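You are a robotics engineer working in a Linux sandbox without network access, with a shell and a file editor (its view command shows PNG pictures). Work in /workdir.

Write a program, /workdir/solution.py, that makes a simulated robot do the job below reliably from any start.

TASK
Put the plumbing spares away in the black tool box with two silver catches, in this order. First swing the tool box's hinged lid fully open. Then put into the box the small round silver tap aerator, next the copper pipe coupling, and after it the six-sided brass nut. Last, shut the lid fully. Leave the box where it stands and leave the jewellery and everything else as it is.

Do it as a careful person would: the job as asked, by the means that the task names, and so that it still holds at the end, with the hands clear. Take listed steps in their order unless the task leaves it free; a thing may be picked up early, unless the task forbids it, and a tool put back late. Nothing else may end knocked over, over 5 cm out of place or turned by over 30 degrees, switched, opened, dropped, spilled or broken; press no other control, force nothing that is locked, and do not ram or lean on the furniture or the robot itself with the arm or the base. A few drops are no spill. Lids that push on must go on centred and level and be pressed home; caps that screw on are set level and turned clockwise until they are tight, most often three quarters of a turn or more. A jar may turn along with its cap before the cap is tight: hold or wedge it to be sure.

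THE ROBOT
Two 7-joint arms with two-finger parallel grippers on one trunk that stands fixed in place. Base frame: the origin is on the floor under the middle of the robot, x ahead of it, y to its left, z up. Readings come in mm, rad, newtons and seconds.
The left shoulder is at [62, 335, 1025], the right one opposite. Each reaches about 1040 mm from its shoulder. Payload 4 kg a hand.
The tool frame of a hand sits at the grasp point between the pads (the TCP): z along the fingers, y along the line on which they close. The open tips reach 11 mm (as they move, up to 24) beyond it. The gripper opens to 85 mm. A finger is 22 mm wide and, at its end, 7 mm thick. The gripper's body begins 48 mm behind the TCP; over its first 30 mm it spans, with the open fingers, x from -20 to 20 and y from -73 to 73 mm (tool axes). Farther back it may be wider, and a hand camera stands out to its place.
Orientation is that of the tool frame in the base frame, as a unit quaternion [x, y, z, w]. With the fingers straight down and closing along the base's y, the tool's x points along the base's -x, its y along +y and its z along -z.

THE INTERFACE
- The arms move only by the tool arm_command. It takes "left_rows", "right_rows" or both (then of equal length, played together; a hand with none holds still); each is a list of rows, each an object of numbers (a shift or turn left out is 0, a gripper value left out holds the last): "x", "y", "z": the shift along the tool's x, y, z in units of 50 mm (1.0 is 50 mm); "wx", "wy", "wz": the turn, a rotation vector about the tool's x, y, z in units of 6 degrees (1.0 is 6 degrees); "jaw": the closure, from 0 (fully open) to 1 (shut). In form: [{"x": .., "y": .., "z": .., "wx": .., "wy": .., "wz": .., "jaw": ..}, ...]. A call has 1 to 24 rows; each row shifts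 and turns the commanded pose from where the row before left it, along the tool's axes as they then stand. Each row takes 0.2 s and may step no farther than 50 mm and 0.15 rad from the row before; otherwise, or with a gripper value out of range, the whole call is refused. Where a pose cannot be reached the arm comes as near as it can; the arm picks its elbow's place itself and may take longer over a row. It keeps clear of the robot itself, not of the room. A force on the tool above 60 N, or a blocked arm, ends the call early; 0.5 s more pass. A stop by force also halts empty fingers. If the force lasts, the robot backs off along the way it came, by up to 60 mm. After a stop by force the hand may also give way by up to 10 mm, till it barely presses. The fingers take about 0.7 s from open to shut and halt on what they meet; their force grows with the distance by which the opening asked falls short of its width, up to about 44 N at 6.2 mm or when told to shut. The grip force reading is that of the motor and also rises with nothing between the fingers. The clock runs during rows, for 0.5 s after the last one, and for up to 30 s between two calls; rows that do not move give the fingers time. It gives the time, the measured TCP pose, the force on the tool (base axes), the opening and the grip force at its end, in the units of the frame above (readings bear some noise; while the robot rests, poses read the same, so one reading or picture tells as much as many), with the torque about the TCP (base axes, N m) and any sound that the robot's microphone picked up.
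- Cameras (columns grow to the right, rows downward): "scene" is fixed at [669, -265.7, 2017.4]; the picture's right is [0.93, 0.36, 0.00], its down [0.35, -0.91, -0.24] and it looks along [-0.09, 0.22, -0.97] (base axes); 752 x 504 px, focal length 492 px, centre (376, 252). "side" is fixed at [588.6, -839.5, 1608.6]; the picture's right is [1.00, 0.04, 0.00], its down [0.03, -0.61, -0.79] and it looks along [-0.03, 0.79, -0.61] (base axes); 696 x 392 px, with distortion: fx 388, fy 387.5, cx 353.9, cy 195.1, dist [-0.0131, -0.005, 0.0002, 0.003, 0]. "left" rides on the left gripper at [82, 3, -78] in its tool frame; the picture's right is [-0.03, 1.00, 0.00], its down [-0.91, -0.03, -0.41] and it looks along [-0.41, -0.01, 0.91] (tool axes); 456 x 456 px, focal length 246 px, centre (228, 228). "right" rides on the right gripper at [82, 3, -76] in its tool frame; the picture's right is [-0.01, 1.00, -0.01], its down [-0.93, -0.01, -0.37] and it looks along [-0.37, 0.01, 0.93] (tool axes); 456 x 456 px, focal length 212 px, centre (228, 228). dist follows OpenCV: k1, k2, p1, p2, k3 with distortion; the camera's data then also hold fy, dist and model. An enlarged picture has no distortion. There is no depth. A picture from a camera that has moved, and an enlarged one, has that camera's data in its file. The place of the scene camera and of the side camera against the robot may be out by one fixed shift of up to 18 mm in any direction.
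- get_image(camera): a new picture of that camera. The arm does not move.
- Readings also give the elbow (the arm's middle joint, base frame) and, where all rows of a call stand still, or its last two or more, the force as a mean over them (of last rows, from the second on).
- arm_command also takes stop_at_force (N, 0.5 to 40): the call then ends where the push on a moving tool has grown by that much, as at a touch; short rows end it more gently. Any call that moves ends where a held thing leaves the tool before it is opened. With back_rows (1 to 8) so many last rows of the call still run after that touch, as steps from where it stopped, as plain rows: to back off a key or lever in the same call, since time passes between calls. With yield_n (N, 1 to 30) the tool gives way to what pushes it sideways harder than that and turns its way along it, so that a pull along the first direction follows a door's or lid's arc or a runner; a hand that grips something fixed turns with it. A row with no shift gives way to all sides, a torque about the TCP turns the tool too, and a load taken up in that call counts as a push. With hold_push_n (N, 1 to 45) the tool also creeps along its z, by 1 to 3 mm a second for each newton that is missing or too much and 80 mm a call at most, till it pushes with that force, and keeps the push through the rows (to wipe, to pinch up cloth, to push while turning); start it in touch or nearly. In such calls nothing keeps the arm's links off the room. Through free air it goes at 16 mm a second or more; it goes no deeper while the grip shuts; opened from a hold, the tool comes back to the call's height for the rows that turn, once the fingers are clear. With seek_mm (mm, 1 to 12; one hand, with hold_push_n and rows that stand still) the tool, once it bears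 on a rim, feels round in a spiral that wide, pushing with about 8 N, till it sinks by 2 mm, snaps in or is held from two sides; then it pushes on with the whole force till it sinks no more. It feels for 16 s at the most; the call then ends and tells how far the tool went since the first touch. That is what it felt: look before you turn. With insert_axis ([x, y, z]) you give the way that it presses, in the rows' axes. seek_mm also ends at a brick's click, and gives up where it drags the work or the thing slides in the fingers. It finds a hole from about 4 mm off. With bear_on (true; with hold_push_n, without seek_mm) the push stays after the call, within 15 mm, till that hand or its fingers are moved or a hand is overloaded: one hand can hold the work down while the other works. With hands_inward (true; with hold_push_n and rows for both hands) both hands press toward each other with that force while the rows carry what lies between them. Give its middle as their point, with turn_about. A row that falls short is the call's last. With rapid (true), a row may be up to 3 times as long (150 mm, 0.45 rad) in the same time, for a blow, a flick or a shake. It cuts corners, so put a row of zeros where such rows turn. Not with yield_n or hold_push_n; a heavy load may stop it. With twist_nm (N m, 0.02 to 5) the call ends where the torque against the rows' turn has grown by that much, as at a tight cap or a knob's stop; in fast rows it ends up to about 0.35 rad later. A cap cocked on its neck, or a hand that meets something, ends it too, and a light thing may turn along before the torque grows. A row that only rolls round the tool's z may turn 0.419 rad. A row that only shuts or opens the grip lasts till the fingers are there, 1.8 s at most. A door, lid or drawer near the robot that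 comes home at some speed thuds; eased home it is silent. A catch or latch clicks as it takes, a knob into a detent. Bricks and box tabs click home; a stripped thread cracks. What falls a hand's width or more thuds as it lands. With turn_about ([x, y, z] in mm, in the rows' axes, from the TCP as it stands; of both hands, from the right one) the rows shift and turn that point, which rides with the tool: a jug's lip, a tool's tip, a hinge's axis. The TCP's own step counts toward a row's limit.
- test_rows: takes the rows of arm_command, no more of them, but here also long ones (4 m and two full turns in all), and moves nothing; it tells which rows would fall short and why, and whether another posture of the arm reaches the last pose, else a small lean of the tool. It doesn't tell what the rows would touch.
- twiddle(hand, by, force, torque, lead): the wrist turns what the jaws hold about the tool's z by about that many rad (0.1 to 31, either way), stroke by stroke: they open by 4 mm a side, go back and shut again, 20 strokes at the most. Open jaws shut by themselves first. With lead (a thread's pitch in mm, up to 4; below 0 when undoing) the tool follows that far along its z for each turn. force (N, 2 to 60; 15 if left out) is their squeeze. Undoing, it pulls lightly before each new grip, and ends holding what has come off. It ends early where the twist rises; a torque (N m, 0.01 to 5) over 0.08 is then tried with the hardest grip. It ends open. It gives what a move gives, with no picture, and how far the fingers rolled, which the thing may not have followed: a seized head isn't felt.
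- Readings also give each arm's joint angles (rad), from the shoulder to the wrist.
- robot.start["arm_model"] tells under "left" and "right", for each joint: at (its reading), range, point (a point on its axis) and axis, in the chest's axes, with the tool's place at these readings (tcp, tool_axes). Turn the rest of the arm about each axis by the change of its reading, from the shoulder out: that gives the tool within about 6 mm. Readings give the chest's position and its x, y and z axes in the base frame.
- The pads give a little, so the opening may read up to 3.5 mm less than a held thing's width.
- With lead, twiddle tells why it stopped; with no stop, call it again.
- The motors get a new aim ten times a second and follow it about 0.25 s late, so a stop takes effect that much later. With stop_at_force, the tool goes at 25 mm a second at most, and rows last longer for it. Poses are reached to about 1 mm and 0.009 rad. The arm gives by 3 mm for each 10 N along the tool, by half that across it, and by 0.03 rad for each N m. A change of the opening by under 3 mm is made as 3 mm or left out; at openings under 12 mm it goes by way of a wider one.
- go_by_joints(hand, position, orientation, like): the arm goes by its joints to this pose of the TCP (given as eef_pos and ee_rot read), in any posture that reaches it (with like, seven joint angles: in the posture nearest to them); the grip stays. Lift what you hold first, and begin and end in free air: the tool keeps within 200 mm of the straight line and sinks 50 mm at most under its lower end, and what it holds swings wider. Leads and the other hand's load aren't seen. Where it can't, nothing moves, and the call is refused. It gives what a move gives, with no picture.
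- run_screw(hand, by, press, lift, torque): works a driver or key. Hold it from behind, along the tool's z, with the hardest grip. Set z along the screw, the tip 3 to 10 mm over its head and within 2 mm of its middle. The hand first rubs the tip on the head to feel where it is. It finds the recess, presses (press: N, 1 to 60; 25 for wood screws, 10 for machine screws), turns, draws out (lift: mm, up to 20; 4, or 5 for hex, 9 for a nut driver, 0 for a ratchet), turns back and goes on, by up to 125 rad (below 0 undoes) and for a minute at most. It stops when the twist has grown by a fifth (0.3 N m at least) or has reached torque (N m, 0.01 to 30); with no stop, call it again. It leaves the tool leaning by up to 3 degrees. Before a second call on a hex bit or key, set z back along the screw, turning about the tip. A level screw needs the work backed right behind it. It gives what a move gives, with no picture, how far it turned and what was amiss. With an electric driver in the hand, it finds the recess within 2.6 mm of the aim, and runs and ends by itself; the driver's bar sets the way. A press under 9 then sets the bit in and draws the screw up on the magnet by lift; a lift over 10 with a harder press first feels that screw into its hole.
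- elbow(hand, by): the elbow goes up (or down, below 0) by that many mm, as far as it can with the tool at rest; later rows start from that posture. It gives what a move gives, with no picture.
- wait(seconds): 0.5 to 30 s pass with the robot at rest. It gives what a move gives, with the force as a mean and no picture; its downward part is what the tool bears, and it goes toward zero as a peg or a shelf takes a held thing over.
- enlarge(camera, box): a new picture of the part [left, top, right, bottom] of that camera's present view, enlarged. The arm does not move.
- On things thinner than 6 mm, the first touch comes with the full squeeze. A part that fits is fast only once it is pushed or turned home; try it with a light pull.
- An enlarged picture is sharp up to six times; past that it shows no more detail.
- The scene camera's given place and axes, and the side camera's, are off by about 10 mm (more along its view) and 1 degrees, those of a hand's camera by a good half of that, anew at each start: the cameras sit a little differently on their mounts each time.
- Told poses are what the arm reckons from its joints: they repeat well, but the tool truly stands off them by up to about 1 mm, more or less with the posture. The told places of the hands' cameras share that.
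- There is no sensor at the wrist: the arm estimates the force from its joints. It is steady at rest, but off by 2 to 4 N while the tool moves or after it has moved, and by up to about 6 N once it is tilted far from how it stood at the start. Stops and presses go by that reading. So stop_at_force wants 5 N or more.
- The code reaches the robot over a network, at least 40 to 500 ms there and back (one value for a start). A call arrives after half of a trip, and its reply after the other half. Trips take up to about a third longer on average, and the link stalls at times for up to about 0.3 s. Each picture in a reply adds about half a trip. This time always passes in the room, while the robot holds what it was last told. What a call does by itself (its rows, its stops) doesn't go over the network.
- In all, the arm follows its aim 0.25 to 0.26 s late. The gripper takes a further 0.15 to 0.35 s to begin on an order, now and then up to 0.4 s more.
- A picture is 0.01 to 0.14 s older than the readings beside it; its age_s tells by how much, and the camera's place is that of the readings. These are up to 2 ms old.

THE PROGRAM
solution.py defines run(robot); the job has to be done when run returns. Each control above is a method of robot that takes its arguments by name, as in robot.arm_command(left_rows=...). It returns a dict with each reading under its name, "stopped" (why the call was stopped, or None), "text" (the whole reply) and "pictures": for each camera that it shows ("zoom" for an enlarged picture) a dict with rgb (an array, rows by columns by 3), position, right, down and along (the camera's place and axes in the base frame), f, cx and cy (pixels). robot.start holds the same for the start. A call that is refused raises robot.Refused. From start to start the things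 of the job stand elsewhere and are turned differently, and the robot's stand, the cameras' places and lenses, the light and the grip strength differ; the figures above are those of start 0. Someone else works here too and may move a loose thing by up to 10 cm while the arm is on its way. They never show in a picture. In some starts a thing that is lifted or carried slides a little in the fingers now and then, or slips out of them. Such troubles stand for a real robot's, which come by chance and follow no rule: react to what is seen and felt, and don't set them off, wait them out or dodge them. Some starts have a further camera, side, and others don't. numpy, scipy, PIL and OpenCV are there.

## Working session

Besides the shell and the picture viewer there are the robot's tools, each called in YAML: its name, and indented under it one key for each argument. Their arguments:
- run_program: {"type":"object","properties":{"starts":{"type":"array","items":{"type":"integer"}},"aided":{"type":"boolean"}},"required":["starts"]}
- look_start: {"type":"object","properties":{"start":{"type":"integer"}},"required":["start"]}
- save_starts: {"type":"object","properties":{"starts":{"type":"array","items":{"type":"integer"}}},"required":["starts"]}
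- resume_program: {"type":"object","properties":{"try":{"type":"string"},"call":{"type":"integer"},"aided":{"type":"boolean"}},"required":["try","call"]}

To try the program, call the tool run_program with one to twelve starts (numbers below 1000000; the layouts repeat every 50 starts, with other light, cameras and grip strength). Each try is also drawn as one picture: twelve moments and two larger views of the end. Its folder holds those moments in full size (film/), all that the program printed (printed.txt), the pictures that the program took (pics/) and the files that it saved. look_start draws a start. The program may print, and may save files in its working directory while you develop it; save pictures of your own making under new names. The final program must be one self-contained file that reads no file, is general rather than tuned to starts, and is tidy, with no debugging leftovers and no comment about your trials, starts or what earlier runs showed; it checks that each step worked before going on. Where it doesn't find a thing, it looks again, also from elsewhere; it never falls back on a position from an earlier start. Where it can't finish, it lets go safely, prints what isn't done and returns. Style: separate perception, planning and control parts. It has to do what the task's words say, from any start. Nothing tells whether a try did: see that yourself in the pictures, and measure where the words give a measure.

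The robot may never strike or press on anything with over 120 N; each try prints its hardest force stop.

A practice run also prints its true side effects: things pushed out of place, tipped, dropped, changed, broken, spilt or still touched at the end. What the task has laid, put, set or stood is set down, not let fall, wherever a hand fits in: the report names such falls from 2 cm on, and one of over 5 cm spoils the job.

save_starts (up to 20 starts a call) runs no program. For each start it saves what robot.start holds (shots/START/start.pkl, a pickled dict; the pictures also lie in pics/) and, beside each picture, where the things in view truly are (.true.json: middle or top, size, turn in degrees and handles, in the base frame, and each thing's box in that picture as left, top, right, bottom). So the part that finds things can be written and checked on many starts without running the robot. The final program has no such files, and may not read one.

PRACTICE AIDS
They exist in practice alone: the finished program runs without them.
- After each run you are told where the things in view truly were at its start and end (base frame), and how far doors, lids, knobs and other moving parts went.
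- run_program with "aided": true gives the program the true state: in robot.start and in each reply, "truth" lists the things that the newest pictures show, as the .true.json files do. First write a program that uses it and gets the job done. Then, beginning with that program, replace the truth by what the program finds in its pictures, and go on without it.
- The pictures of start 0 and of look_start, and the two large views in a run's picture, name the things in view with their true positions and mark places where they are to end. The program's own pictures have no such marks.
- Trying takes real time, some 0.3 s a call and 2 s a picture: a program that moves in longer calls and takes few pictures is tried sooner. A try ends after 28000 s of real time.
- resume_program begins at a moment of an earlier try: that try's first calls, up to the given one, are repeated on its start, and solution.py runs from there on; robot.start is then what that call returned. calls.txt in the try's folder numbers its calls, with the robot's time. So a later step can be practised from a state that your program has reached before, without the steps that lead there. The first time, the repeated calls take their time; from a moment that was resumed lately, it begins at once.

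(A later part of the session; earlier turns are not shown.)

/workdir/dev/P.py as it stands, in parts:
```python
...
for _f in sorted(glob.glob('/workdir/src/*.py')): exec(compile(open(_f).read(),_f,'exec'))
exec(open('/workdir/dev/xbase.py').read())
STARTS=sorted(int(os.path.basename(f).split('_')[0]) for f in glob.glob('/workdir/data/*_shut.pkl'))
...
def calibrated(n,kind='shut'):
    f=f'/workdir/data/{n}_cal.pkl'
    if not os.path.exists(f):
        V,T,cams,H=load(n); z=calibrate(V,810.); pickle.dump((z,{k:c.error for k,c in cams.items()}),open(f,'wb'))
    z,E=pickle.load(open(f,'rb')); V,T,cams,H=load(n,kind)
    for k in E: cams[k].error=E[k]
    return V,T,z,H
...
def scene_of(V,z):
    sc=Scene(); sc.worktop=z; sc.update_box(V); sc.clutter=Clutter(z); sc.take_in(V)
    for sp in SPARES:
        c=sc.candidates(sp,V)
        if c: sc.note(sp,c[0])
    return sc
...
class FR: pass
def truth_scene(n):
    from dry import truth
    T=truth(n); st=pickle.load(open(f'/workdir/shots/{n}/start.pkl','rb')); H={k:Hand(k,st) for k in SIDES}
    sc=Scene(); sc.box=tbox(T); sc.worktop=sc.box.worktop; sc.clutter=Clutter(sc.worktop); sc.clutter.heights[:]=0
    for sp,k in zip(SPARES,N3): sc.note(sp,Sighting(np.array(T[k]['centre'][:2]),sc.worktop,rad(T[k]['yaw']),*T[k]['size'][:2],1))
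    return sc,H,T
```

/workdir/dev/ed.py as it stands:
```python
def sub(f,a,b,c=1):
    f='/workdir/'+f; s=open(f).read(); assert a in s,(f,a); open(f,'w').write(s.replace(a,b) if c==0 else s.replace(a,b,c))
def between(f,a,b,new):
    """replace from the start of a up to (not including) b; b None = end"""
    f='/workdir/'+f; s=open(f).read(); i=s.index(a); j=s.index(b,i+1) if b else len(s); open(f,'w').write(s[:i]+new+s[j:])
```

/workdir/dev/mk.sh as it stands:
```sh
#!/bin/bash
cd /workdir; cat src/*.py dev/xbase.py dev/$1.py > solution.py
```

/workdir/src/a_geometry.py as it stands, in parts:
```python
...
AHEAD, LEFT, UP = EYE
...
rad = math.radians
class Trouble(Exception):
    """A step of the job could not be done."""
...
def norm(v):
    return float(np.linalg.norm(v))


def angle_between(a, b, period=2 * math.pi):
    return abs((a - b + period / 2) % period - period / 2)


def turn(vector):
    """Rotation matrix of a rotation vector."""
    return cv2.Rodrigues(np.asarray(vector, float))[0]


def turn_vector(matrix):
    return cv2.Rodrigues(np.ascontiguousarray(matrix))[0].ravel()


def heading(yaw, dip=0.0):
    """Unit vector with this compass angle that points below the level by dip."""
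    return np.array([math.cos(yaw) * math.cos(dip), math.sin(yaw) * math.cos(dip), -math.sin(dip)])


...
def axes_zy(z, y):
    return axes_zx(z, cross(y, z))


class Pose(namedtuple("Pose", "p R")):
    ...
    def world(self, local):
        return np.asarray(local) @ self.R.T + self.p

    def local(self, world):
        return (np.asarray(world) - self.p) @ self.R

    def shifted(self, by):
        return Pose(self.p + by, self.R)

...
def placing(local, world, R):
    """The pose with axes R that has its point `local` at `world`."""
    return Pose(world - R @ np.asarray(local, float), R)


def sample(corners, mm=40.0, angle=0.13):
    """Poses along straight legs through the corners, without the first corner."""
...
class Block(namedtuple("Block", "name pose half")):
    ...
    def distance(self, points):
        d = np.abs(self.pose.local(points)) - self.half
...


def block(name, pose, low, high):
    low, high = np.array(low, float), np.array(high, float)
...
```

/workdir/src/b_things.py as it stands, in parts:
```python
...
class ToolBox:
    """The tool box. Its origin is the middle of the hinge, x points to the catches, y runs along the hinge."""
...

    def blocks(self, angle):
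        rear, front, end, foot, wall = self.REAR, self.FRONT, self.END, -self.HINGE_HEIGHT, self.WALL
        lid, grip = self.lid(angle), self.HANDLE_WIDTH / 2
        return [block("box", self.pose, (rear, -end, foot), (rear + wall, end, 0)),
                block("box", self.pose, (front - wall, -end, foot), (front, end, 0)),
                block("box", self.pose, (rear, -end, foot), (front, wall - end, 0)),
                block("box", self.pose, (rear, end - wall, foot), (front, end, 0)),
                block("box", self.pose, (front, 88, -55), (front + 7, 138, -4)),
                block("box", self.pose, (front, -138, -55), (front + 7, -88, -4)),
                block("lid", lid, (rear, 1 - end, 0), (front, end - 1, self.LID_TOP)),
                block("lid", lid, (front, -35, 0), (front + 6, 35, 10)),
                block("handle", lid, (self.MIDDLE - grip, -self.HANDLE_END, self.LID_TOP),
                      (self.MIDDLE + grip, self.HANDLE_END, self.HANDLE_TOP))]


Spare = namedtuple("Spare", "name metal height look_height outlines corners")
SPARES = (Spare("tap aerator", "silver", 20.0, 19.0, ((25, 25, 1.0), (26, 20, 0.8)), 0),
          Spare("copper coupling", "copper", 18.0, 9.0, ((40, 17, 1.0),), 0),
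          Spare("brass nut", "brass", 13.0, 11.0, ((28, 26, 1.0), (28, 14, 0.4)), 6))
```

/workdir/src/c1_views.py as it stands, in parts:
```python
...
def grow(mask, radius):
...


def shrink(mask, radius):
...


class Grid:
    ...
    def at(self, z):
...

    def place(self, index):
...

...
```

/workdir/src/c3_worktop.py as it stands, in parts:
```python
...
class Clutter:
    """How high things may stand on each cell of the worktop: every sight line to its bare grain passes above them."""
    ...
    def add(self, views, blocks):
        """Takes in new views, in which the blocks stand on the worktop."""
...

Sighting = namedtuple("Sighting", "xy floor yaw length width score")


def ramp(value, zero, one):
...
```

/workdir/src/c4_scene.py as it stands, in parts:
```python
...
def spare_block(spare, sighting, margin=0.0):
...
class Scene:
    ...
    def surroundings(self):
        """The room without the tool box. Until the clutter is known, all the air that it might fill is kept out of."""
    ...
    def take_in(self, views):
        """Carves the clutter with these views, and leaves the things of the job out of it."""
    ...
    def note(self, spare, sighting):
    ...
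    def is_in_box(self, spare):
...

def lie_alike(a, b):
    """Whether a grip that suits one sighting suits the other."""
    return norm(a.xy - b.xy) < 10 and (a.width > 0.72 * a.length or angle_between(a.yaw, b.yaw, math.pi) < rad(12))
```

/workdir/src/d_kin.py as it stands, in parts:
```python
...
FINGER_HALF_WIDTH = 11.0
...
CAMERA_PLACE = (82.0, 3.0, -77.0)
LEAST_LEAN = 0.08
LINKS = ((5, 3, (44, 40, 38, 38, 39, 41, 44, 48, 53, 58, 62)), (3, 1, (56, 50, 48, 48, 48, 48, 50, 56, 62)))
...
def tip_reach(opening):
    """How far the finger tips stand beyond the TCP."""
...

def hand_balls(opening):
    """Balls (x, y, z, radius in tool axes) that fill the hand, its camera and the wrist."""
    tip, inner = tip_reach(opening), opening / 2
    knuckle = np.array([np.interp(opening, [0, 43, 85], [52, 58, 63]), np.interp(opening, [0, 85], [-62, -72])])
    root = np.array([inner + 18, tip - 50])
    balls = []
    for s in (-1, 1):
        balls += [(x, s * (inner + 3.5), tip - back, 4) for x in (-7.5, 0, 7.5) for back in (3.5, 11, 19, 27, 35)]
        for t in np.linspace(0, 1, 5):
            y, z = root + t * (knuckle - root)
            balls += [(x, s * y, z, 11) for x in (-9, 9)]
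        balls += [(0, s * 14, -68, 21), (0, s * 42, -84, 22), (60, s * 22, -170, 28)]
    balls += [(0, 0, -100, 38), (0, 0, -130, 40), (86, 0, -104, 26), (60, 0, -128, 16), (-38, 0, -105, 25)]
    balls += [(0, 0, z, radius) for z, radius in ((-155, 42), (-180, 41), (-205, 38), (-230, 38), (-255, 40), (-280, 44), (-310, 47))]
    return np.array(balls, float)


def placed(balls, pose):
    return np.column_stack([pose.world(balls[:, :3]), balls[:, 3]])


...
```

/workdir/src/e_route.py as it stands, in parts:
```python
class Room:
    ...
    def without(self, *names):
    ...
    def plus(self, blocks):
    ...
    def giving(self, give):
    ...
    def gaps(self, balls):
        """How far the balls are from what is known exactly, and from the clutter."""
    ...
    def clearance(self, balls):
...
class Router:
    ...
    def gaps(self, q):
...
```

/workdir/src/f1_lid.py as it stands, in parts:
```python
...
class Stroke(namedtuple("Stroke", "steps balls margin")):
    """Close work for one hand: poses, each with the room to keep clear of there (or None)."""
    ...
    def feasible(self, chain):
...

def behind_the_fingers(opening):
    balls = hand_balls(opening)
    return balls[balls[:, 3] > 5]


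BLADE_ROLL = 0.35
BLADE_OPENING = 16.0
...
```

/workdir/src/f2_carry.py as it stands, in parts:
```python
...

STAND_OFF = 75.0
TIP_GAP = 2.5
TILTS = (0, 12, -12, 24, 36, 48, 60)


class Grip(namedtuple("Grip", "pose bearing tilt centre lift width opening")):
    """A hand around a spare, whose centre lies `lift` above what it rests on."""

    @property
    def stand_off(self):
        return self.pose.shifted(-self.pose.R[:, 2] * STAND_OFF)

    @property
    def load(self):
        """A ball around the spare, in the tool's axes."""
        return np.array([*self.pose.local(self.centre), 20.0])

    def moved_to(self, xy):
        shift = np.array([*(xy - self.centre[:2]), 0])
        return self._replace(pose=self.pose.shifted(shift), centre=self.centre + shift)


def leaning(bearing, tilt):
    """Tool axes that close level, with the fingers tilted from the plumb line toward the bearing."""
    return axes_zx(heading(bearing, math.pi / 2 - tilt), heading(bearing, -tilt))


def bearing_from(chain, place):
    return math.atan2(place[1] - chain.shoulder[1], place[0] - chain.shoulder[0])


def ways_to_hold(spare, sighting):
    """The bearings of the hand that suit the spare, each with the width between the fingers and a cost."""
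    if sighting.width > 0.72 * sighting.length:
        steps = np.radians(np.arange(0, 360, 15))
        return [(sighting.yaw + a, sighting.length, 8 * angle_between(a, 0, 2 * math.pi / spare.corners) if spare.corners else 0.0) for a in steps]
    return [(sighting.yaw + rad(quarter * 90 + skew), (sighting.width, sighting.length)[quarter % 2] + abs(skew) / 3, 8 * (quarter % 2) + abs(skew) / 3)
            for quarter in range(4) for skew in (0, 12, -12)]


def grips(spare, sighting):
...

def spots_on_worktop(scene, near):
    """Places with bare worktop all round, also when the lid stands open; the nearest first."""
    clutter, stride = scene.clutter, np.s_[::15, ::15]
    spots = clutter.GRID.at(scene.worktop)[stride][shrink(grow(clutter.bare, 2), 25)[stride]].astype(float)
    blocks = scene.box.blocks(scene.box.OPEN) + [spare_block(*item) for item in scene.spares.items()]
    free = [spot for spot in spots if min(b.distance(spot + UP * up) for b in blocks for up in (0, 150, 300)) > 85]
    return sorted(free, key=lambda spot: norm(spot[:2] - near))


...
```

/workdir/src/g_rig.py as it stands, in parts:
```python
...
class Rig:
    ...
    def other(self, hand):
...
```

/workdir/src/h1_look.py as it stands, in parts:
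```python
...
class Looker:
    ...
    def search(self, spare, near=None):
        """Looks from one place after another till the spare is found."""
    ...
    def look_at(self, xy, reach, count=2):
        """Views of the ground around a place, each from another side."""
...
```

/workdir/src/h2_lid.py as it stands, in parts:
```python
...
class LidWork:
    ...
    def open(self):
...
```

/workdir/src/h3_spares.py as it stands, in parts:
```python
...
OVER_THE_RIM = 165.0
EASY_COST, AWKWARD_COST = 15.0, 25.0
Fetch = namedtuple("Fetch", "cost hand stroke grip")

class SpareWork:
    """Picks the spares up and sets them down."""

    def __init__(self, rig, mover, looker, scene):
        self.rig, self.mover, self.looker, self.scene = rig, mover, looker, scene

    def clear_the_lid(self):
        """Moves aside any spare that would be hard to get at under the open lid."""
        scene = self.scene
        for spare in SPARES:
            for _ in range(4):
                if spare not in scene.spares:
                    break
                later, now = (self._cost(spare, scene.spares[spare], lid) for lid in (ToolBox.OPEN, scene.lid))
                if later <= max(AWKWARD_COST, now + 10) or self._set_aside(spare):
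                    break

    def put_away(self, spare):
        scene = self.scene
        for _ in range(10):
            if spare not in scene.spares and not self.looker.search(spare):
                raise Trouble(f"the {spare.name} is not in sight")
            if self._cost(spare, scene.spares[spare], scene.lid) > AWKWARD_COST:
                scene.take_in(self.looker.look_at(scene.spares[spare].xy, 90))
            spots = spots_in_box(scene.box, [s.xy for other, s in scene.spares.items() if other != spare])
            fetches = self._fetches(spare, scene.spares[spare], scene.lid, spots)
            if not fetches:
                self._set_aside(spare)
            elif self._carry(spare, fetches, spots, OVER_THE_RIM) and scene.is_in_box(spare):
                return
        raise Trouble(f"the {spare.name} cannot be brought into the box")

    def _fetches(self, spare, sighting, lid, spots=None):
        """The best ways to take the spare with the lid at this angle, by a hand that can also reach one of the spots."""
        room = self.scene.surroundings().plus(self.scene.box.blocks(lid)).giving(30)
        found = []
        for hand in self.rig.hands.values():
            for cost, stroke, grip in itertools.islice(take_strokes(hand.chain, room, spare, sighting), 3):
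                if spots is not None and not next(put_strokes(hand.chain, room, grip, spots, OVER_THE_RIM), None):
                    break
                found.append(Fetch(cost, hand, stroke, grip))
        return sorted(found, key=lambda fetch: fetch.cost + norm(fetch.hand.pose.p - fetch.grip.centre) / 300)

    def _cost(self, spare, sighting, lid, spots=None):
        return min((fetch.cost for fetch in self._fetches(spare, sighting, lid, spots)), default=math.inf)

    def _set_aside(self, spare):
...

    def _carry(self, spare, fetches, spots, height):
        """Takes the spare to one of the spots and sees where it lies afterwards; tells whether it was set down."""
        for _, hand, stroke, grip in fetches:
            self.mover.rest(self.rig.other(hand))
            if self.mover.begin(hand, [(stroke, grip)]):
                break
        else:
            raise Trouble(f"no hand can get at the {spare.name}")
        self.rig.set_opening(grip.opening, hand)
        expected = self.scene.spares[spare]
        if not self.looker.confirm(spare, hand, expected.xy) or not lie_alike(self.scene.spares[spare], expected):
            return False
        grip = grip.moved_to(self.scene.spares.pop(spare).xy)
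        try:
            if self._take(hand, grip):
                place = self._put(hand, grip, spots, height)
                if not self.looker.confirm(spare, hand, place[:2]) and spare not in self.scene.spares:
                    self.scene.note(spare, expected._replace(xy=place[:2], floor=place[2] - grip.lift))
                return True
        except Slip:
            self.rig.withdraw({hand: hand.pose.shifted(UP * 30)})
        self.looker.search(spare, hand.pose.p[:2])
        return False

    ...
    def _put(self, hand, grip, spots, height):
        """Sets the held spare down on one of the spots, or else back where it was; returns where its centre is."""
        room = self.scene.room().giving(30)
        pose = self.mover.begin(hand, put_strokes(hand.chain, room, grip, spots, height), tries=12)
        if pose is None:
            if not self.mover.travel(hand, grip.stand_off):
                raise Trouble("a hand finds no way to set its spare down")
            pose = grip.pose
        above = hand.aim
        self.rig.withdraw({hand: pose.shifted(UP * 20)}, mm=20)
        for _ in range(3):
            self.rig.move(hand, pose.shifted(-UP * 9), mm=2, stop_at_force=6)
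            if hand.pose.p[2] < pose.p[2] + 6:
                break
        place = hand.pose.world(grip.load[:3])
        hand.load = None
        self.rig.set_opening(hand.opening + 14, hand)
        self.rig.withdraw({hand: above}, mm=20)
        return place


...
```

View /workdir/view/s.png

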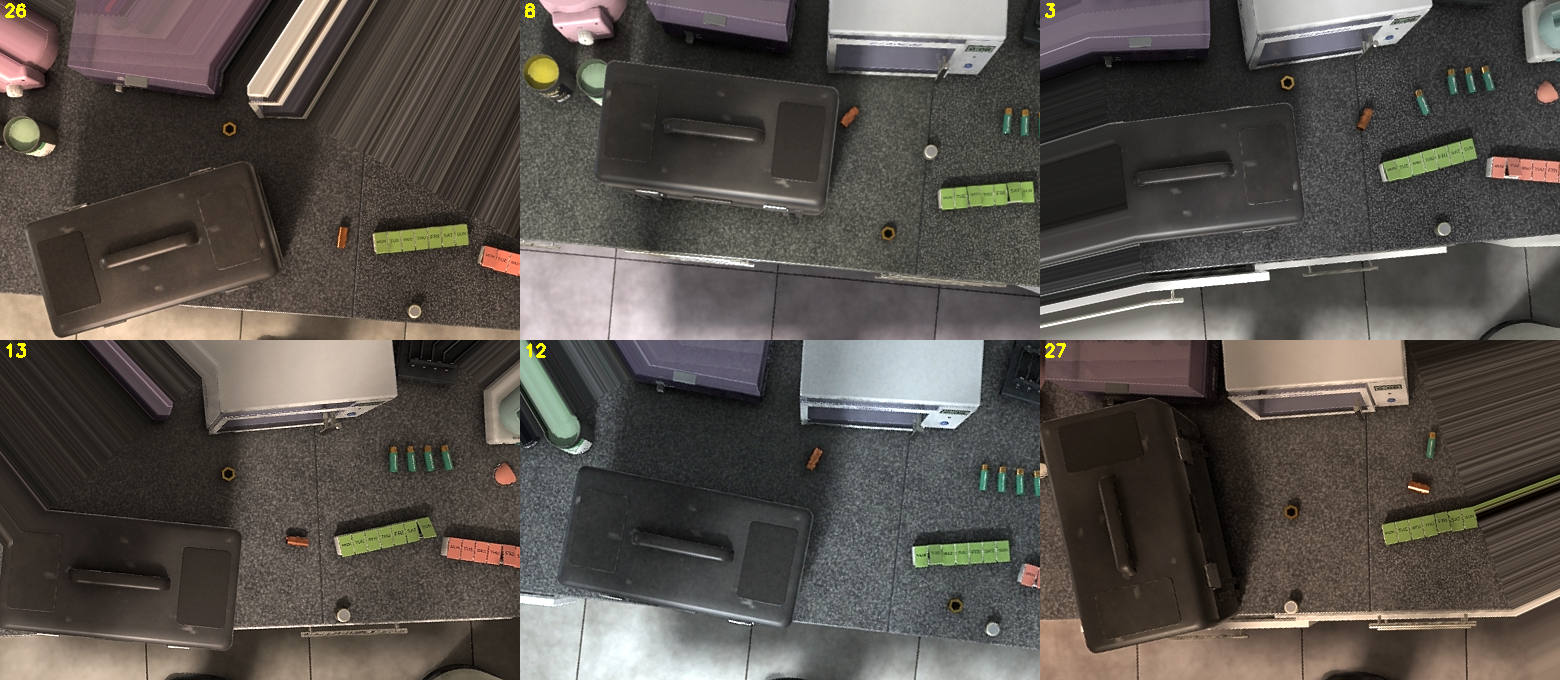

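```bash
cd /workdir/dev && cat > /tmp/e.py <<'E'
import sys; sys.path.insert(0,'/workdir/dev')
from ed import *
between('src/b_things.py','    def blocks(self, angle)','Spare = ','''    def blocks(self, angle):
        """The walls, the catches, the lid and its handle, with the rounded corners left off."""
        rear, front, end, foot, wall, cut = self.REAR, self.FRONT, self.END, -self.HINGE_HEIGHT, self.WALL, 11.0
        lid, top, grip = self.lid(angle), self.LID_TOP, self.HANDLE_WIDTH / 2
        return [block("box", self.pose, (rear, cut - end, foot), (rear + wall, end - cut, 0)),
                block("box", self.pose, (front - wall, cut - end, foot), (front, end - cut, 0)),
                block("box", self.pose, (rear + cut, -end, foot), (front - cut, wall - end, 0)),
                block("box", self.pose, (rear + cut, end - wall, foot), (front - cut, end, 0)),
                block("box", self.pose, (front, 88, -55), (front + 7, 138, -4)),
                block("box", self.pose, (front, -138, -55), (front + 7, -88, -4)),
                block("lid", lid, (rear, cut - end, 0), (front, end - cut, top)),
                block("lid", lid, (rear + cut, 1 - end, 0), (front - cut, end - 1, top)),
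                block("lid", lid, (front, -35, 0), (front + 6, 35, 10)),
                block("handle", lid, (self.MIDDLE - grip, -self.HANDLE_END, top), (self.MIDDLE + grip, self.HANDLE_END, self.HANDLE_TOP))]


''')
between('src/f2_carry.py','STAND_OFF = ','def spots_on_worktop','''STAND_OFF = 75.0
TIP_GAP = 2.5
TILTS = (0, 12, -12, 24, 36, 48, 60)


class Grip(namedtuple("Grip", "pose tilt centre lift width opening")):
    """A hand around a spare, whose centre lies `lift` above what it rests on."""

    @property
    def stand_off(self):
        return self.pose.shifted(-self.pose.R[:, 2] * STAND_OFF)

    @property
    def load(self):
        """A ball around the spare, in the tool's axes."""
        return np.array([*self.pose.local(self.centre), 20.0])

    def moved_to(self, xy):
        shift = np.array([*(xy - self.centre[:2]), 0])
        return self._replace(pose=self.pose.shifted(shift), centre=self.centre + shift)


def leaning(bearing, tilt):
    """Tool axes that close level, with the fingers tilted from the plumb line toward the bearing."""
    return np.column_stack([heading(bearing, -tilt), heading(bearing - math.pi / 2), heading(bearing, math.pi / 2 - tilt)])


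def bearing_from(chain, place):
    return math.atan2(place[1] - chain.shoulder[1], place[0] - chain.shoulder[0])


def ways_to_hold(spare, sighting, step):
    """The bearings of the hand that suit the spare, each with the width that is gripped, the length along the pads and a cost."""
    if sighting.is_round:
        period = 360 / spare.corners if spare.corners else 1
        return [(sighting.yaw + rad(a), sighting.length, sighting.length, angle_between(a, 0, period) / 7) for a in range(0, 360, step)]
    sizes = (sighting.width, sighting.length)
    return [(sighting.yaw + rad(k * 90 + skew), sizes[k % 2] + abs(skew) / 3, sizes[1 - k % 2], 6 * (k % 2) + (skew / 6) ** 2)
            for k in range(4) for skew in range(-15, 16, step)]


def grips(spare, sighting, finely):
    """Grips on the spare, each with a cost. The fine choice also has rolled, off-centre and narrow ones."""
    lift = spare.height / 2
    centre = np.array([*sighting.xy, sighting.floor + lift])
    if finely:
        choices = itertools.product(ways_to_hold(spare, sighting, 5), range(-24, 73, 6), (0, 9, -9), (0, 1, -1), (11,))
    else:
        choices = itertools.product(ways_to_hold(spare, sighting, 15), TILTS, (0,), (0,), (20, 11))
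    for (bearing, width, length, cost), tilt, roll, slide, play in choices:
        side = 1 if tilt >= 0 else -1
        R = leaning(bearing, rad(tilt))
        R = turn(heading(bearing) * rad(roll)) @ R if roll else R
        ahead = slide * (length / 2 - 8) - side * FINGER_HALF_WIDTH * (1 - abs(tilt) / 45)
        up = TIP_GAP - lift + abs(R[2, 1]) * (width + play) / 2
        pose = placing((-side * FINGER_HALF_WIDTH, 0, tip_reach(width)), centre + UP * up + heading(bearing) * ahead, R)
        cost += (tilt / 20) ** 2 + 0.7 * (20 - play) + abs(roll) + 5 * abs(slide)
        yield Grip(pose, tilt, centre, lift, width, width + play), cost


def take_strokes(chain, room, spare, sighting, finely=False):
    """Ways for one arm to take the spare as (cost, stroke, grip), the best first."""
    room = room.without(spare.name)
    beside = room.without("worktop")
    choices = []
    for grip, cost in grips(spare, sighting, finely):
        facing, stretch = grip.pose.R[:, 1] @ heading(bearing_from(chain, grip.centre) - math.pi / 2), chain.stretch(grip.pose)
        if facing > -0.8 and stretch < FULL_STRETCH:
            fingers = beside.gaps(placed(finger_balls(grip.opening), grip.pose))
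            body = room.gaps(placed(behind_the_fingers(grip.opening), grip.pose))
            cost += 2 * (1 - facing) + 60 * max(stretch - 0.93, 0) + 2 * max(10 - fingers.min(), 0) + 0.4 * np.maximum([15, 35] - body, 0).sum()
            if min(fingers[0], body[0]) > 2:
                choices.append((cost, grip))
    for cost, grip in sorted(choices, key=lambda c: c[0]):
        steps = [(pose, room) for pose in [grip.stand_off, *sample([grip.stand_off, grip.pose], mm=19)]]
        stroke = Stroke(steps, behind_the_fingers(grip.opening), 2.0)
        if stroke.feasible(chain):
            yield cost, stroke, grip


def put_strokes(chain, room, grip, spots, height):
    """Ways to lower the held spare from this height onto one of the spots; gives the tool's last pose."""
    balls, beside = behind_the_fingers(grip.opening), room.without("worktop")
    ends = np.vstack([finger_balls(grip.opening), grip.load])
    choices = itertools.product(enumerate(spots), range(-105, 106, 15), (*TILTS, 18, 30, 42))
    for (_, spot), twist, tilt in sorted(choices, key=lambda c: c[0][0] / 2 + abs(c[1]) / 15 + abs(c[2] - grip.tilt)):
        pose = placing(grip.load[:3], spot + UP * grip.lift, leaning(bearing_from(chain, spot) + rad(twist), rad(tilt)))
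        if chain.stretch(pose) > 0.975 or room.clearance(placed(balls, pose)) < 8:
            continue
        for out in (UP, pose.R[:, 2] / pose.R[2, 2]):
            way = [pose.shifted(out * up) for up in np.linspace(height, 0, 6)]
            stroke = Stroke([(step, room) for step in way], balls, 8.0)
            if all(beside.gaps(placed(ends, step))[0] > 4 for step in way) and stroke.feasible(chain):
                yield stroke, pose
                break


def spots_in_box(box, taken):
    """Places on the floor of the box, first those near its middle and well away from what lies there."""
    def cost(spot):
        x, y, _ = np.abs(box.pose.local(spot) - [box.MIDDLE, 0, 0])
        return 2 * x + y + sum(8 * max(70 - norm(spot[:2] - xy), 0) for xy in taken)

    offsets = itertools.product((0, -30, 30, -55, 55), range(-150, 151, 30))
    spots = [box.pose.world([box.MIDDLE + x, y, box.FLOOR - box.HINGE_HEIGHT]) for x, y in offsets]
    return sorted((spot for spot in spots if all(norm(spot[:2] - xy) > 36 for xy in taken)), key=cost)


''')
between('src/f1_lid.py','def behind_the_fingers','BLADE_ROLL =','')
sub('src/f1_lid.py','< 0.985','< FULL_STRETCH')
between('src/d_kin.py','def hand_balls','    balls += [(0, 0, -100','''@functools.lru_cache(64)
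def finger_balls(opening):
    """Balls (x, y, z, radius in tool axes) that fill the ends of the fingers."""
    return np.array([(x, s * (opening / 2 + 3.5), tip_reach(opening) - back, 4)
                     for s in (-1, 1) for x in (-7.5, 0, 7.5) for back in (3.5, 11, 19, 27, 35)])


@functools.lru_cache(64)
def behind_the_fingers(opening):
    """Balls that fill the rest of the hand, its camera and the wrist."""
    knuckle = np.array([np.interp(opening, [0, 43, 85], [52, 58, 63]), np.interp(opening, [0, 85], [-62, -72])])
    root = np.array([opening / 2 + 18, tip_reach(opening) - 50])
    balls = []
    for s in (-1, 1):
        balls += [(x, s * y, z, 11) for y, z in np.linspace(root, knuckle, 5) for x in (-9, 9)]
        balls += [(0, s * 14, -68, 21), (0, s * 42, -84, 22), (60, s * 22, -170, 28)]
''')
sub('src/d_kin.py','def placed(','''def hand_balls(opening):
    return np.vstack([finger_balls(opening), behind_the_fingers(opening)])


def placed(''')
sub('src/d_kin.py','LEAST_LEAN =','FULL_STRETCH = 0.988\nLEAST_LEAN =')
sub('src/c3_worktop.py','''
Sighting = namedtuple("Sighting", "xy floor yaw length width score")
''','''

class Sighting(namedtuple("Sighting", "xy floor yaw length width score")):
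    """A thing seen lying at the height `floor`, and how much it looks like the spare that was sought."""

    @property
    def is_round(self):
        return self.width > 0.72 * self.length

    def lies_like(self, other):
        return norm(self.xy - other.xy) < 10 and (self.is_round or angle_between(self.yaw, other.yaw, math.pi) < rad(12))
''')
between('src/c4_scene.py','def lie_alike',None,'')
between('src/h3_spares.py','    def clear_the_lid','    def _carry','''    def clear_the_lid(self):
        """Sets aside any spare that could hardly be taken from where it lies once the lid stands open."""
        scene = self.scene
        for spare in SPARES:
            for _ in range(4):
                if spare not in scene.spares:
                    break
                later, now = (least_cost(self._fetches(spare, scene.spares[spare], lid)) for lid in (ToolBox.OPEN, scene.lid))
                if later <= max(AWKWARD_COST, now + 10) or self._set_aside(spare):
                    break

    def put_away(self, spare):
        scene = self.scene
        for _ in range(10):
            if spare not in scene.spares and not self.looker.search(spare):
                raise Trouble(f"the {spare.name} is not in sight")
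            spots = self._spots_in_box(spare)
            hands = self._hands_for(spare, spots, scene.lid)
            fetches = self._fetches(spare, scene.spares[spare], scene.lid)
            direct = [fetch for fetch in fetches if fetch.hand in hands]
            if not direct or least_cost(direct) > max(AWKWARD_COST, least_cost(fetches) + 10):
                self._set_aside(spare)
            elif self._carry(spare, direct, spots, OVER_THE_RIM) and scene.is_in_box(spare):
                return
        raise Trouble(f"the {spare.name} cannot be brought into the box")

    def _room(self, lid):
        return self.scene.surroundings().plus(self.scene.box.blocks(lid)).giving(30)

    def _spots_in_box(self, spare):
        return spots_in_box(self.scene.box, [s.xy for other, s in self.scene.spares.items() if other != spare])

    def _hands_for(self, spare, spots, lid):
        """The hands that could set the spare down on one of the spots."""
        grip, _ = next(grips(spare, self.scene.spares[spare], False))
        room = self._room(lid).without(spare.name)
        return [hand for hand in self.rig.hands.values() if next(put_strokes(hand.chain, room, grip, spots, OVER_THE_RIM), None)]

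    def _fetches(self, spare, sighting, lid):
        """The best few ways for each hand to take the spare, with the lid at this angle."""
        found = []
        for finely in (False, True):
            if least_cost(found) > EASY_COST:
                for hand in self.rig.hands.values():
                    strokes = take_strokes(hand.chain, self._room(lid), spare, sighting, finely)
                    found += [Fetch(cost, hand, stroke, grip) for cost, stroke, grip in itertools.islice(strokes, 3)]
        return sorted(found, key=lambda fetch: fetch.cost + norm(fetch.hand.pose.p - fetch.grip.centre) / 300)

    def _set_aside(self, spare):
        """Carries the spare to a bare place from which it can easily go into the box."""
        scene = self.scene
        if least_cost(self._fetches(spare, scene.spares[spare], scene.lid)) > AWKWARD_COST:
            scene.take_in(self.looker.look_at(scene.spares[spare].xy, 90))
        sighting, room = scene.spares[spare], self._room(ToolBox.OPEN)
        hands = self._hands_for(spare, self._spots_in_box(spare), ToolBox.OPEN)

        def is_handy(spot):
            return any(next(take_strokes(h.chain, room, spare, sighting._replace(xy=spot[:2])), [math.inf])[0] < EASY_COST for h in hands)

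        spots = list(itertools.islice(filter(is_handy, spots_on_worktop(scene, sighting.xy)), 12))
        carriers = self._hands_for(spare, spots, scene.lid)
        return self._carry(spare, [f for f in self._fetches(spare, sighting, scene.lid) if f.hand in carriers], spots, STAND_OFF)

''')
sub('src/h3_spares.py','not lie_alike(self.scene.spares[spare], expected)','not self.scene.spares[spare].lies_like(expected)')
sub('src/h3_spares.py','self.scene.room().giving(30)','self._room(self.scene.lid)')
sub('src/h3_spares.py','class SpareWork','''def least_cost(fetches):
    return min((fetch.cost for fetch in fetches), default=math.inf)


class SpareWork''')
sub('src/h3_spares.py','def _hands_for(self, spare, spots, lid)','def _hands_for(self, spare, spots, lid, height=OVER_THE_RIM)')
sub('src/h3_spares.py','grip, spots, OVER_THE_RIM), None)]','grip, spots, height), None)]')
sub('src/h3_spares.py','carriers = self._hands_for(spare, spots, scene.lid)','carriers = self._hands_for(spare, spots, scene.lid, STAND_OFF)')
E
python /tmp/e.py; cat > tplan.py <<'E'
"""plays the planning of the spares on a scene without moving"""
from P import *
class W(SpareWork):
    def _carry(s,spare,F,spots,h):
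        if not F: raise Trouble('NONE '+spare.name)
        f=F[0]; old=s.scene.spares.pop(spare); p=next(put_strokes(f.hand.chain,s._room(s.scene.lid),f.grip,spots,h),None)
        if p is None: raise Trouble('NOPUT '+spare.name)
        c=p[1].world(f.grip.load[:3]); s.scene.note(spare,old._replace(xy=c[:2],yaw=old.yaw+turn_vector(axes_zy(UP,p[1].R[:,1])@axes_zy(UP,f.grip.pose.R[:,1]).T)[2]))
        out.append('%s:%s%.0f t%d>%.0f%s'%(spare.name[0],f.hand.side[0],f.cost,f.grip.tilt,math.degrees(math.acos(-p[1].R[2,2])),'' if h>100 else '@%d,%d'%tuple(c[:2]))); return True
for n in [int(a) for a in sys.argv[1:]]:
    if n<30: sc,H,T=truth_scene(n); G=Clutter.GRID.xy; sc.clutter.bare[:]=(G[...,0]>min(s.xy[0] for s in sc.spares.values())-30)&(G[...,0]<850)&(G[...,1]>-230)
    else: V,T,z,H=calibrated(n); sc=scene_of(V,z)
    rig=FR(); rig.hands=H; lk=FR(); lk.look_at=lambda *a:[]; w=W(rig,None,lk,sc); out=[]; t=time.time()
    try:
        w.clear_the_lid(); sc.lid=ToolBox.OPEN; out.append('|')
        for sp in SPARES: w.put_away(sp)
    except Trouble as e: out.append(str(e))
    print(n,*out,'%.0fs'%(time.time()-t),flush=True)
E
cat > par.sh <<'E'
#!/bin/bash
p=$1; shift; OMP_NUM_THREADS=1 xargs -n3 -P2 python $p <<< "$@" | sort -n -s -k1,1
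E
chmod +x par.sh; ./par.sh tplan.py $(seq 0 29) 50 51 57 65 66 79
```

```text
0 | t:r0 t0>30 c:r1 t0>42 b:l0 t12>12 1s
1 | t:r0 t12>12 NONE copper coupling 10s
2 | t:r1 t24>24 c:r1 t12>30 b:r2 t24>24 1s
3 | t:r0 t0>36 NOPUT copper coupling 1s
4 | t:r0 t12>18 c:l2 t24>24 b:r0 t0>18 1s
5 | t:r0 t0>12 c:r0 t0>18 b:r1 t24>24 1s
6 | t:r0 t0>12 c:r0 t12>18 b:r2 t24>24 1s
7 | t:l0 t0>0 c:l13 t48>48 b:l4 t36>36 1s
8 | t:r0 t12>18 c:r30 t48>48 b:r0 t0>12 2s
9 | t:r1 t24>24 c:r2 t24>36 b:l6 t48>48 1s
10 | t:l4 t36>36 c:l4 t-12>12 b:l12 t60>60 3s
11 | t:r0 t0>0 c:r1 t0>12 b:r2 t24>24 1s
12 | t:r0 t0>12 c:r16 t60>60 b:r0 t0>18 2s
13 | t:r0 t0>18 c:r1 t12>30 b:r11 t60>48 1s
14 | t:r0 t0>12 c:r0 t0>24 b:r0 t0>36 2s
15 | NONE tap aerator 2s
16 | t:r0 t0>30 c:r2 t0>30 b:l0 t0>0 1s
17 | t:r2 t24>24 c:r8 t24>24 b:r0 t0>24 1s
18 | t:r0 t0>0 c:r0 t0>12 b:r0 t12>18 1s
19 | t:r0 t12>36 c:r7 t0>48 b:l0 t12>12 2s
20 | t:l8 t48>48 c:l12 t48>48 b:l10 t60>60 2s
21 | t:r0 t12>12 c:r2 t12>18 b:r0 t0>12 1s
22 | t:r0 t0>24 c:r0 t0>36 b:l0 t12>12 1s
23 | t:r0 t0>12 c:r1 t0>18 b:r4 t36>36 1s
24 | t:r0 t0>24 c:r3 t36>36 b:r0 t0>30 1s
25 | t:r0 t0>12 c:r0 t12>18 b:r3 t24>24 1s
26 b:l13 t48>48@800,-80 | t:r0 t0>12 c:r0 t0>42 b:r3 t24>24@710,-140 b:l7 t48>48 14s
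27 | t:r0 t0>30 c:r3 t24>24 b:l0 t12>12 1s
28 | t:r0 t0>36 c:l2 t12>12 b:l1 t12>12 1s
29 | t:r0 t12>12 c:r0 t0>18 b:r33 t66>60 3s
50 | t:r3 t24>24 c:r2 t12>42 b:r0 t0>30 1s
51 | t:r1 t12>12 NONE copper coupling 8s
57 | t:l0 t0>0 c:l13 t48>48 b:l3 t24>24 1s
65 | t:r8 t24>24@680,-350 t:l9 t48>48 c:l10 t24>24 b:r4 t12>12@680,-350 b:l12 t48>48 5s
66 | t:r0 t0>30 c:r2 t0>30 b:l0 t12>12 1s
79 | t:r0 t12>12 c:r4 t36>36 b:r71 t66>60 3s
```

```bash
cd /workdir/dev && cat > /tmp/e.py <<'E'
import sys; sys.path.insert(0,'/workdir/dev')
from ed import *
sub('src/h3_spares.py','''            hands = self._hands_for(spare, spots, scene.lid)
''','')
sub('src/h3_spares.py','[fetch for fetch in fetches if fetch.hand in hands]','self._deliverable(spare, fetches, spots, OVER_THE_RIM)')
between('src/h3_spares.py','    def _hands_for','    def _fetches','''    def _deliverable(self, spare, fetches, spots, height):
        """Those of the fetches after which the hand could set the spare down on one of the spots."""
        room, unable, kept = self._room(self.scene.lid).without(spare.name), set(), []
        for fetch in fetches:
            if fetch.hand not in unable and next(put_strokes(fetch.hand.chain, room, fetch.grip, spots, height), None):
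                kept.append(fetch)
            else:
                unable.add(fetch.hand)
        return kept

''')
between('src/h3_spares.py','        hands = self._hands_for(spare, self._spots','    def _carry','''        grip, _ = next(grips(spare, sighting, False))
        chains = [hand.chain for hand in self.rig.hands.values()]
        finisher = next((chain for spot in self._spots_in_box(spare) for chain in chains
                         if next(put_strokes(chain, room, grip, [spot], OVER_THE_RIM), None)), None)
        if finisher is None:
            raise Trouble("no hand reaches into the box")

        def cost(spot):
            there = sighting._replace(xy=spot[:2], yaw=bearing_from(finisher, spot))
            return next(take_strokes(finisher, room, spare, there), [math.inf])[0] + norm(there.xy - sighting.xy) / 80

        rated = sorted(((cost(spot), spot) for spot in spots_on_worktop(scene)), key=lambda pair: pair[0])
        spots = [spot for rating, spot in rated if rating < AWKWARD_COST]
        return self._carry(spare, self._deliverable(spare, self._fetches(spare, sighting, scene.lid), spots, STAND_OFF), spots, STAND_OFF)

''')
between('src/f2_carry.py','def spots_on_worktop','# -----','''def spots_on_worktop(scene):
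    """Places with bare worktop all round, and with free air above them also when the lid stands open."""
    clutter, stride = scene.clutter, np.s_[::20, ::20]
    spots = clutter.GRID.at(scene.worktop)[stride][shrink(grow(clutter.bare, 2), 25)[stride]].astype(float)
    blocks = scene.box.blocks(scene.box.OPEN) + [spare_block(*item) for item in scene.spares.items()]
    return [spot for spot in spots if min(b.distance(spot + UP * up) for b in blocks for up in (0, 150, 300)) > 70]


''')
E
python /tmp/e.py; ./par.sh tplan.py 3 26 65; ./mk.sh xlog
```

```text
3 | t:r0 t0>36 c:l15 t60>42 b:r11 t48>48@660,-100 b:l2 t24>24 4s
26 b:l13 t48>48@780,340 | t:r0 t0>12 c:r0 t0>42 b:l0 t12>12 10s
65 | t:r8 t24>24@620,-340 t:l4 t36>36 c:l10 t24>24 b:r4 t12>12@580,-260 b:l1 t24>24 9s
```

run_program:
  starts: [100,55,61,54]
  aided: true

```text
start 100: the program ran to its end; ended at 405 s after 169 calls; force stops 1, the hardest at 60 N; side effects: none; picture: runs/036_start100/film.png
truly, at the start (base frame, mm): tool box lid middle [782.0, 195.0, 979.0], turned to -0.0 degrees (shut 0.0, open 105.0); scaled tap aerator middle [710.0, -377.0, 822.0], turned 83.0 degrees; copper coupling middle [663.0, -232.0, 821.0], turned 115.0 degrees; brass union nut middle [637.0, -38.0, 818.0], turned -108.0 degrees
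truly, at the end (base frame, mm): tool box lid middle [781.0, 194.0, 979.0], turned to -0.0 degrees (shut 0.0, open 105.0); scaled tap aerator middle [686.0, 211.0, 826.0], turned 163.0 degrees; copper coupling middle [787.0, 237.0, 825.0], turned -144.0 degrees; brass union nut middle [712.0, 241.0, 822.0], turned -94.0 degrees
truly, parts that move: tool box lid turns from 0 (shut) to 105 (open) degrees: -0 at the start, -0 to 105 on the way, -0 at the end; weekly pill box Monday lid turns from 0 (shut) to 110 (open) degrees: 16.4 at the start, -0 to 16.4 on the way, 16.4 at the end; weekly pill box Tuesday lid turns from 0 (shut) to 110 (open) degrees: -0 at the start, -0 to -0 on the way, -0 at the end; weekly pill box Wednesday lid turns from 0 (shut) to 110 (open) degrees: -0 at the start, -0 to -0 on the way, -0 at the end; weekly pill box Thursday lid turns from 0 (shut) to 110 (open) degrees: -0 at the start, -0 to -0 on the way, -0 at the end; weekly pill box Friday lid turns from 0 (shut) to 110 (open) degrees: 18.9 at the start, 18.9 to 18.9 on the way, 18.9 at the end; weekly pill box Sunday lid turns from 0 (shut) to 110 (open) degrees: 18.6 at the start, 18.6 to 18.6 on the way, 18.6 at the end; weekly pill box Saturday lid turns from 0 (shut) to 110 (open) degrees: 15.1 at the start, 15.1 to 15.1 on the way, 15.1 at the end
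no travel survey left [ 660.  569. 1088.]
box err [2.3 3.6 6.7] -0.0 lid 0/-0.0 moved 0
STOP open 87 ['stopped in row 11 (right hand): the force on the tool passed']
box err [-0.3 -1.1  6.7] -0.3 lid 104/105.0 moved 4
STOP tap aerator 194 ['stopped in row 13 (right hand): the force on the tool change']
take False 36.8
SEARCH copper coupling [ 647.7 -201.4]
take False 35.8
SEARCH copper coupling [ 649.1 -202.8]
STOP copper coupling 271 ['stopped in row 9 (right hand): the force on the tool changed']
STOP copper coupling 273 ['stopped in row 5 (right hand): the force on the tool changed']
STOP copper coupling 275 ['stopped in row 5 (right hand): the force on the tool changed']
STOP brass nut 301 ['stopped in row 12 (right hand): the force on the tool change']
STOP brass nut 303 ['stopped in row 5 (right hand): the force on the tool changed']
STOP brass nut 304 ['stopped in row 5 (right hand): the force on the tool changed']
box err [-0.1 -1.   6.7] -0.3 lid 104/105.0 moved 4
box err [-1.4  4.7  6.7] -0.2 lid 0/2.4 moved 3
The spares are in the tool box and its lid is shut.

start 55: the program ran to its end; ended at 412 s after 154 calls; force stops 0; side effects: none; picture: runs/036_start55/film.png
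truly, at the start (base frame, mm): tool box lid middle [598.0, 212.0, 970.0], turned to -0.0 degrees (shut 0.0, open 105.0); scaled tap aerator middle [503.0, -192.0, 813.0], turned 40.0 degrees; copper coupling middle [677.0, -217.0, 812.0], turned 179.0 degrees; brass union nut middle [506.0, -35.0, 809.0], turned 101.0 degrees
truly, at the end (base frame, mm): tool box lid middle [611.0, 214.0, 970.0], turned to -0.0 degrees (shut 0.0, open 105.0); scaled tap aerator middle [610.0, 214.0, 817.0], turned 79.0 degrees; copper coupling middle [616.0, 130.0, 816.0], turned -141.0 degrees; brass union nut middle [610.0, 274.0, 813.0], turned 165.0 degrees
truly, parts that move: tool box lid turns from 0 (shut) to 105 (open) degrees: -0 at the start, -0 to 105 on the way, -0 at the end; weekly pill box Monday lid turns from 0 (shut) to 110 (open) degrees: 12.5 at the start, -0 to 12.5 on the way, -0 at the end; weekly pill box Wednesday lid turns from 0 (shut) to 110 (open) degrees: 13.1 at the start, -0 to 13.1 on the way, 13.1 at the end; weekly pill box Tuesday lid turns from 0 (shut) to 110 (open) degrees: -0 at the start, -0 to -0 on the way, -0 at the end; weekly pill box Thursday lid turns from 0 (shut) to 110 (open) degrees: -0 at the start, -0 to -0 on the way, -0 at the end; weekly pill box Friday lid turns from 0 (shut) to 110 (open) degrees: -0 at the start, -0 to -0 on the way, -0 at the end; weekly pill box Saturday lid turns from 0 (shut) to 110 (open) degrees: -0 at the start, -0 to -0 on the way, -0 at the end; UV steriliser door turns from 0 (shut) to 105 (open) degrees: 0 at the start, 0 to 0 on the way, 0 at the end
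no travel survey left [ 660.  569. 1088.]
box err [ 2.  -0.5 -0.2] 0.0 lid 105/105.0 moved 11
STOP tap aerator 177 ['stopped in row 12 (left hand): the force on the tool changed']
take False 38.0
SEARCH copper coupling [ 674.4 -217.5]
STOP copper coupling 239 ['stopped in row 11 (right hand): the force on the tool change']
STOP copper coupling 240 ['stopped in row 4 (right hand): the force on the tool changed']
STOP copper coupling 242 ['stopped in row 4 (right hand): the force on the tool changed']
STOP brass nut 270 ['stopped in row 14 (right hand): the force on the tool change']
box err [ 1.5 -1.  -0.2] 0.0 lid 105/105.0 moved 11
box err [-0.2 -0.  -0.2] 0.2 lid 0/-0.0 moved 13
The spares are in the tool box and its lid is shut.

start 61: the program ran to its end; ended at 334 s after 135 calls; force stops 0; side effects: none; picture: runs/036_start61/film.png
truly, at the start (base frame, mm): tool box lid middle [598.0, 144.0, 987.0], turned to -0.0 degrees (shut 0.0, open 105.0); scaled tap aerator middle [621.0, -196.0, 830.0], turned 76.0 degrees; copper coupling middle [526.0, -283.0, 829.0], turned 118.0 degrees; brass union nut middle [667.0, -108.0, 826.0], turned 16.0 degrees
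truly, at the end (base frame, mm): tool box lid middle [604.0, 146.0, 987.0], turned to -0.0 degrees (shut 0.0, open 105.0); scaled tap aerator middle [608.0, 27.0, 834.0], turned 153.0 degrees; copper coupling middle [607.0, 118.0, 833.0], turned -141.0 degrees; brass union nut middle [601.0, 176.0, 830.0], turned 50.0 degrees
truly, parts that move: tool box lid turns from 0 (shut) to 105 (open) degrees: -0 at the start, -0 to 105 on the way, -0 at the end; wax warmer dial turns from 0 (shut) to 100 (open) degrees: 0 at the start, 0 to 0 on the way, 0 at the end; UV steriliser door turns from 0 (shut) to 105 (open) degrees: 0 at the start, 0 to 0 on the way, 0 at the end; weekly pill box Monday lid turns from 0 (shut) to 110 (open) degrees: -0 at the start, -0 to -0 on the way, -0 at the end; weekly pill box Tuesday lid turns from 0 (shut) to 110 (open) degrees: 16.1 at the start, 16.1 to 17.1 on the way, 16.1 at the end; weekly pill box Monday lid turns from 0 (shut) to 110 (open) degrees: -0 at the start, -0 to -0 on the way, -0 at the end; weekly pill box Tuesday lid turns from 0 (shut) to 110 (open) degrees: 17.1 at the start, 17.1 to 17.1 on the way, 17.1 at the end; weekly pill box Friday lid turns from 0 (shut) to 110 (open) degrees: -0 at the start, -0 to -0 on the way, -0 at the end
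no travel survey left [ 660.  569. 1088.]
STOP tap aerator 171 ['stopped in row 15 (right hand): the force on the tool change']
STOP copper coupling 198 ['stopped in row 12 (right hand): the force on the tool change']
STOP brass nut 228 ['stopped in row 15 (right hand): the force on the tool change']
The spares are in the tool box and its lid is shut.

start 54: the program ran to its end; ended at 357 s after 146 calls; force stops 1, the hardest at 60 N; side effects: none; picture: runs/036_start54/film.png
truly, at the start (base frame, mm): tool box lid middle [695.0, 172.0, 979.0], turned to -0.0 degrees (shut 0.0, open 105.0); scaled tap aerator middle [744.0, -352.0, 822.0], turned 5.0 degrees; copper coupling middle [756.0, -22.0, 822.0], turned -39.0 degrees; brass union nut middle [543.0, -115.0, 819.0], turned -101.0 degrees
truly, at the end (base frame, mm): tool box lid middle [696.0, 178.0, 979.0], turned to -0.0 degrees (shut 0.0, open 105.0); scaled tap aerator middle [668.0, 182.0, 826.0], turned 45.0 degrees; copper coupling middle [753.0, 186.0, 826.0], turned -13.0 degrees; brass union nut middle [579.0, 173.0, 823.0], turned -77.0 degrees
truly, parts that move: tool box lid turns from 0 (shut) to 105 (open) degrees: -0 at the start, -0 to 105 on the way, -0 at the end; weekly pill box Wednesday lid turns from 0 (shut) to 110 (open) degrees: -0 at the start, -0 to -0 on the way, -0 at the end; weekly pill box Tuesday lid turns from 0 (shut) to 110 (open) degrees: -0 at the start, -0 to -0 on the way, -0 at the end; weekly pill box Thursday lid turns from 0 (shut) to 110 (open) degrees: -0 at the start, -0 to -0 on the way, -0 at the end; weekly pill box Monday lid turns from 0 (shut) to 110 (open) degrees: -0 at the start, -0 to -0 on the way, -0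 at the end; weekly pill box Friday lid turns from 0 (shut) to 110 (open) degrees: -0 at the start, -0 to -0 on the way, -0 at the end; UV steriliser door turns from 0 (shut) to 105 (open) degrees: 0 at the start, 0 to 0 on the way, 0 at the end; weekly pill box Tuesday lid turns from 0 (shut) to 110 (open) degrees: -0 at the start, -0 to -0 on the way, -0 at the end
no travel survey left [ 660.  569. 1088.]
box err [-1.2  0.7 -6.6] 0.1 lid 0/-0.0 moved 0
STOP open 81 ['stopped in row 7 (right hand): the force on the tool passed ']
STOP open 96 ['stopped in row 6 (right hand): the held thing left the tool;']
box err [-3.3 -3.5 -6.6] -0.2 lid 105/105.0 moved 1
STOP tap aerator 198 ['stopped in row 12 (right hand): the force on the tool change']
STOP tap aerator 199 ['stopped in row 5 (right hand): the force on the tool changed']
STOP tap aerator 200 ['stopped in row 5 (right hand): the force on the tool changed']
STOP copper coupling 237 ['stopped in row 12 (left hand): the force on the tool changed']
STOP brass nut 262 ['stopped in row 11 (left hand): the force on the tool changed']
cand  nut [17] [('0.88', [-4.9, 2.9], '26x27')] 16.6
box err [-2.9 -3.5 -6.6] -0.3 lid 105/105.0 moved 1
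box err [-0.   1.6 -6.6] 0.1 lid 0/-0.0 moved 6
The spares are in the tool box and its lid is shut.
```

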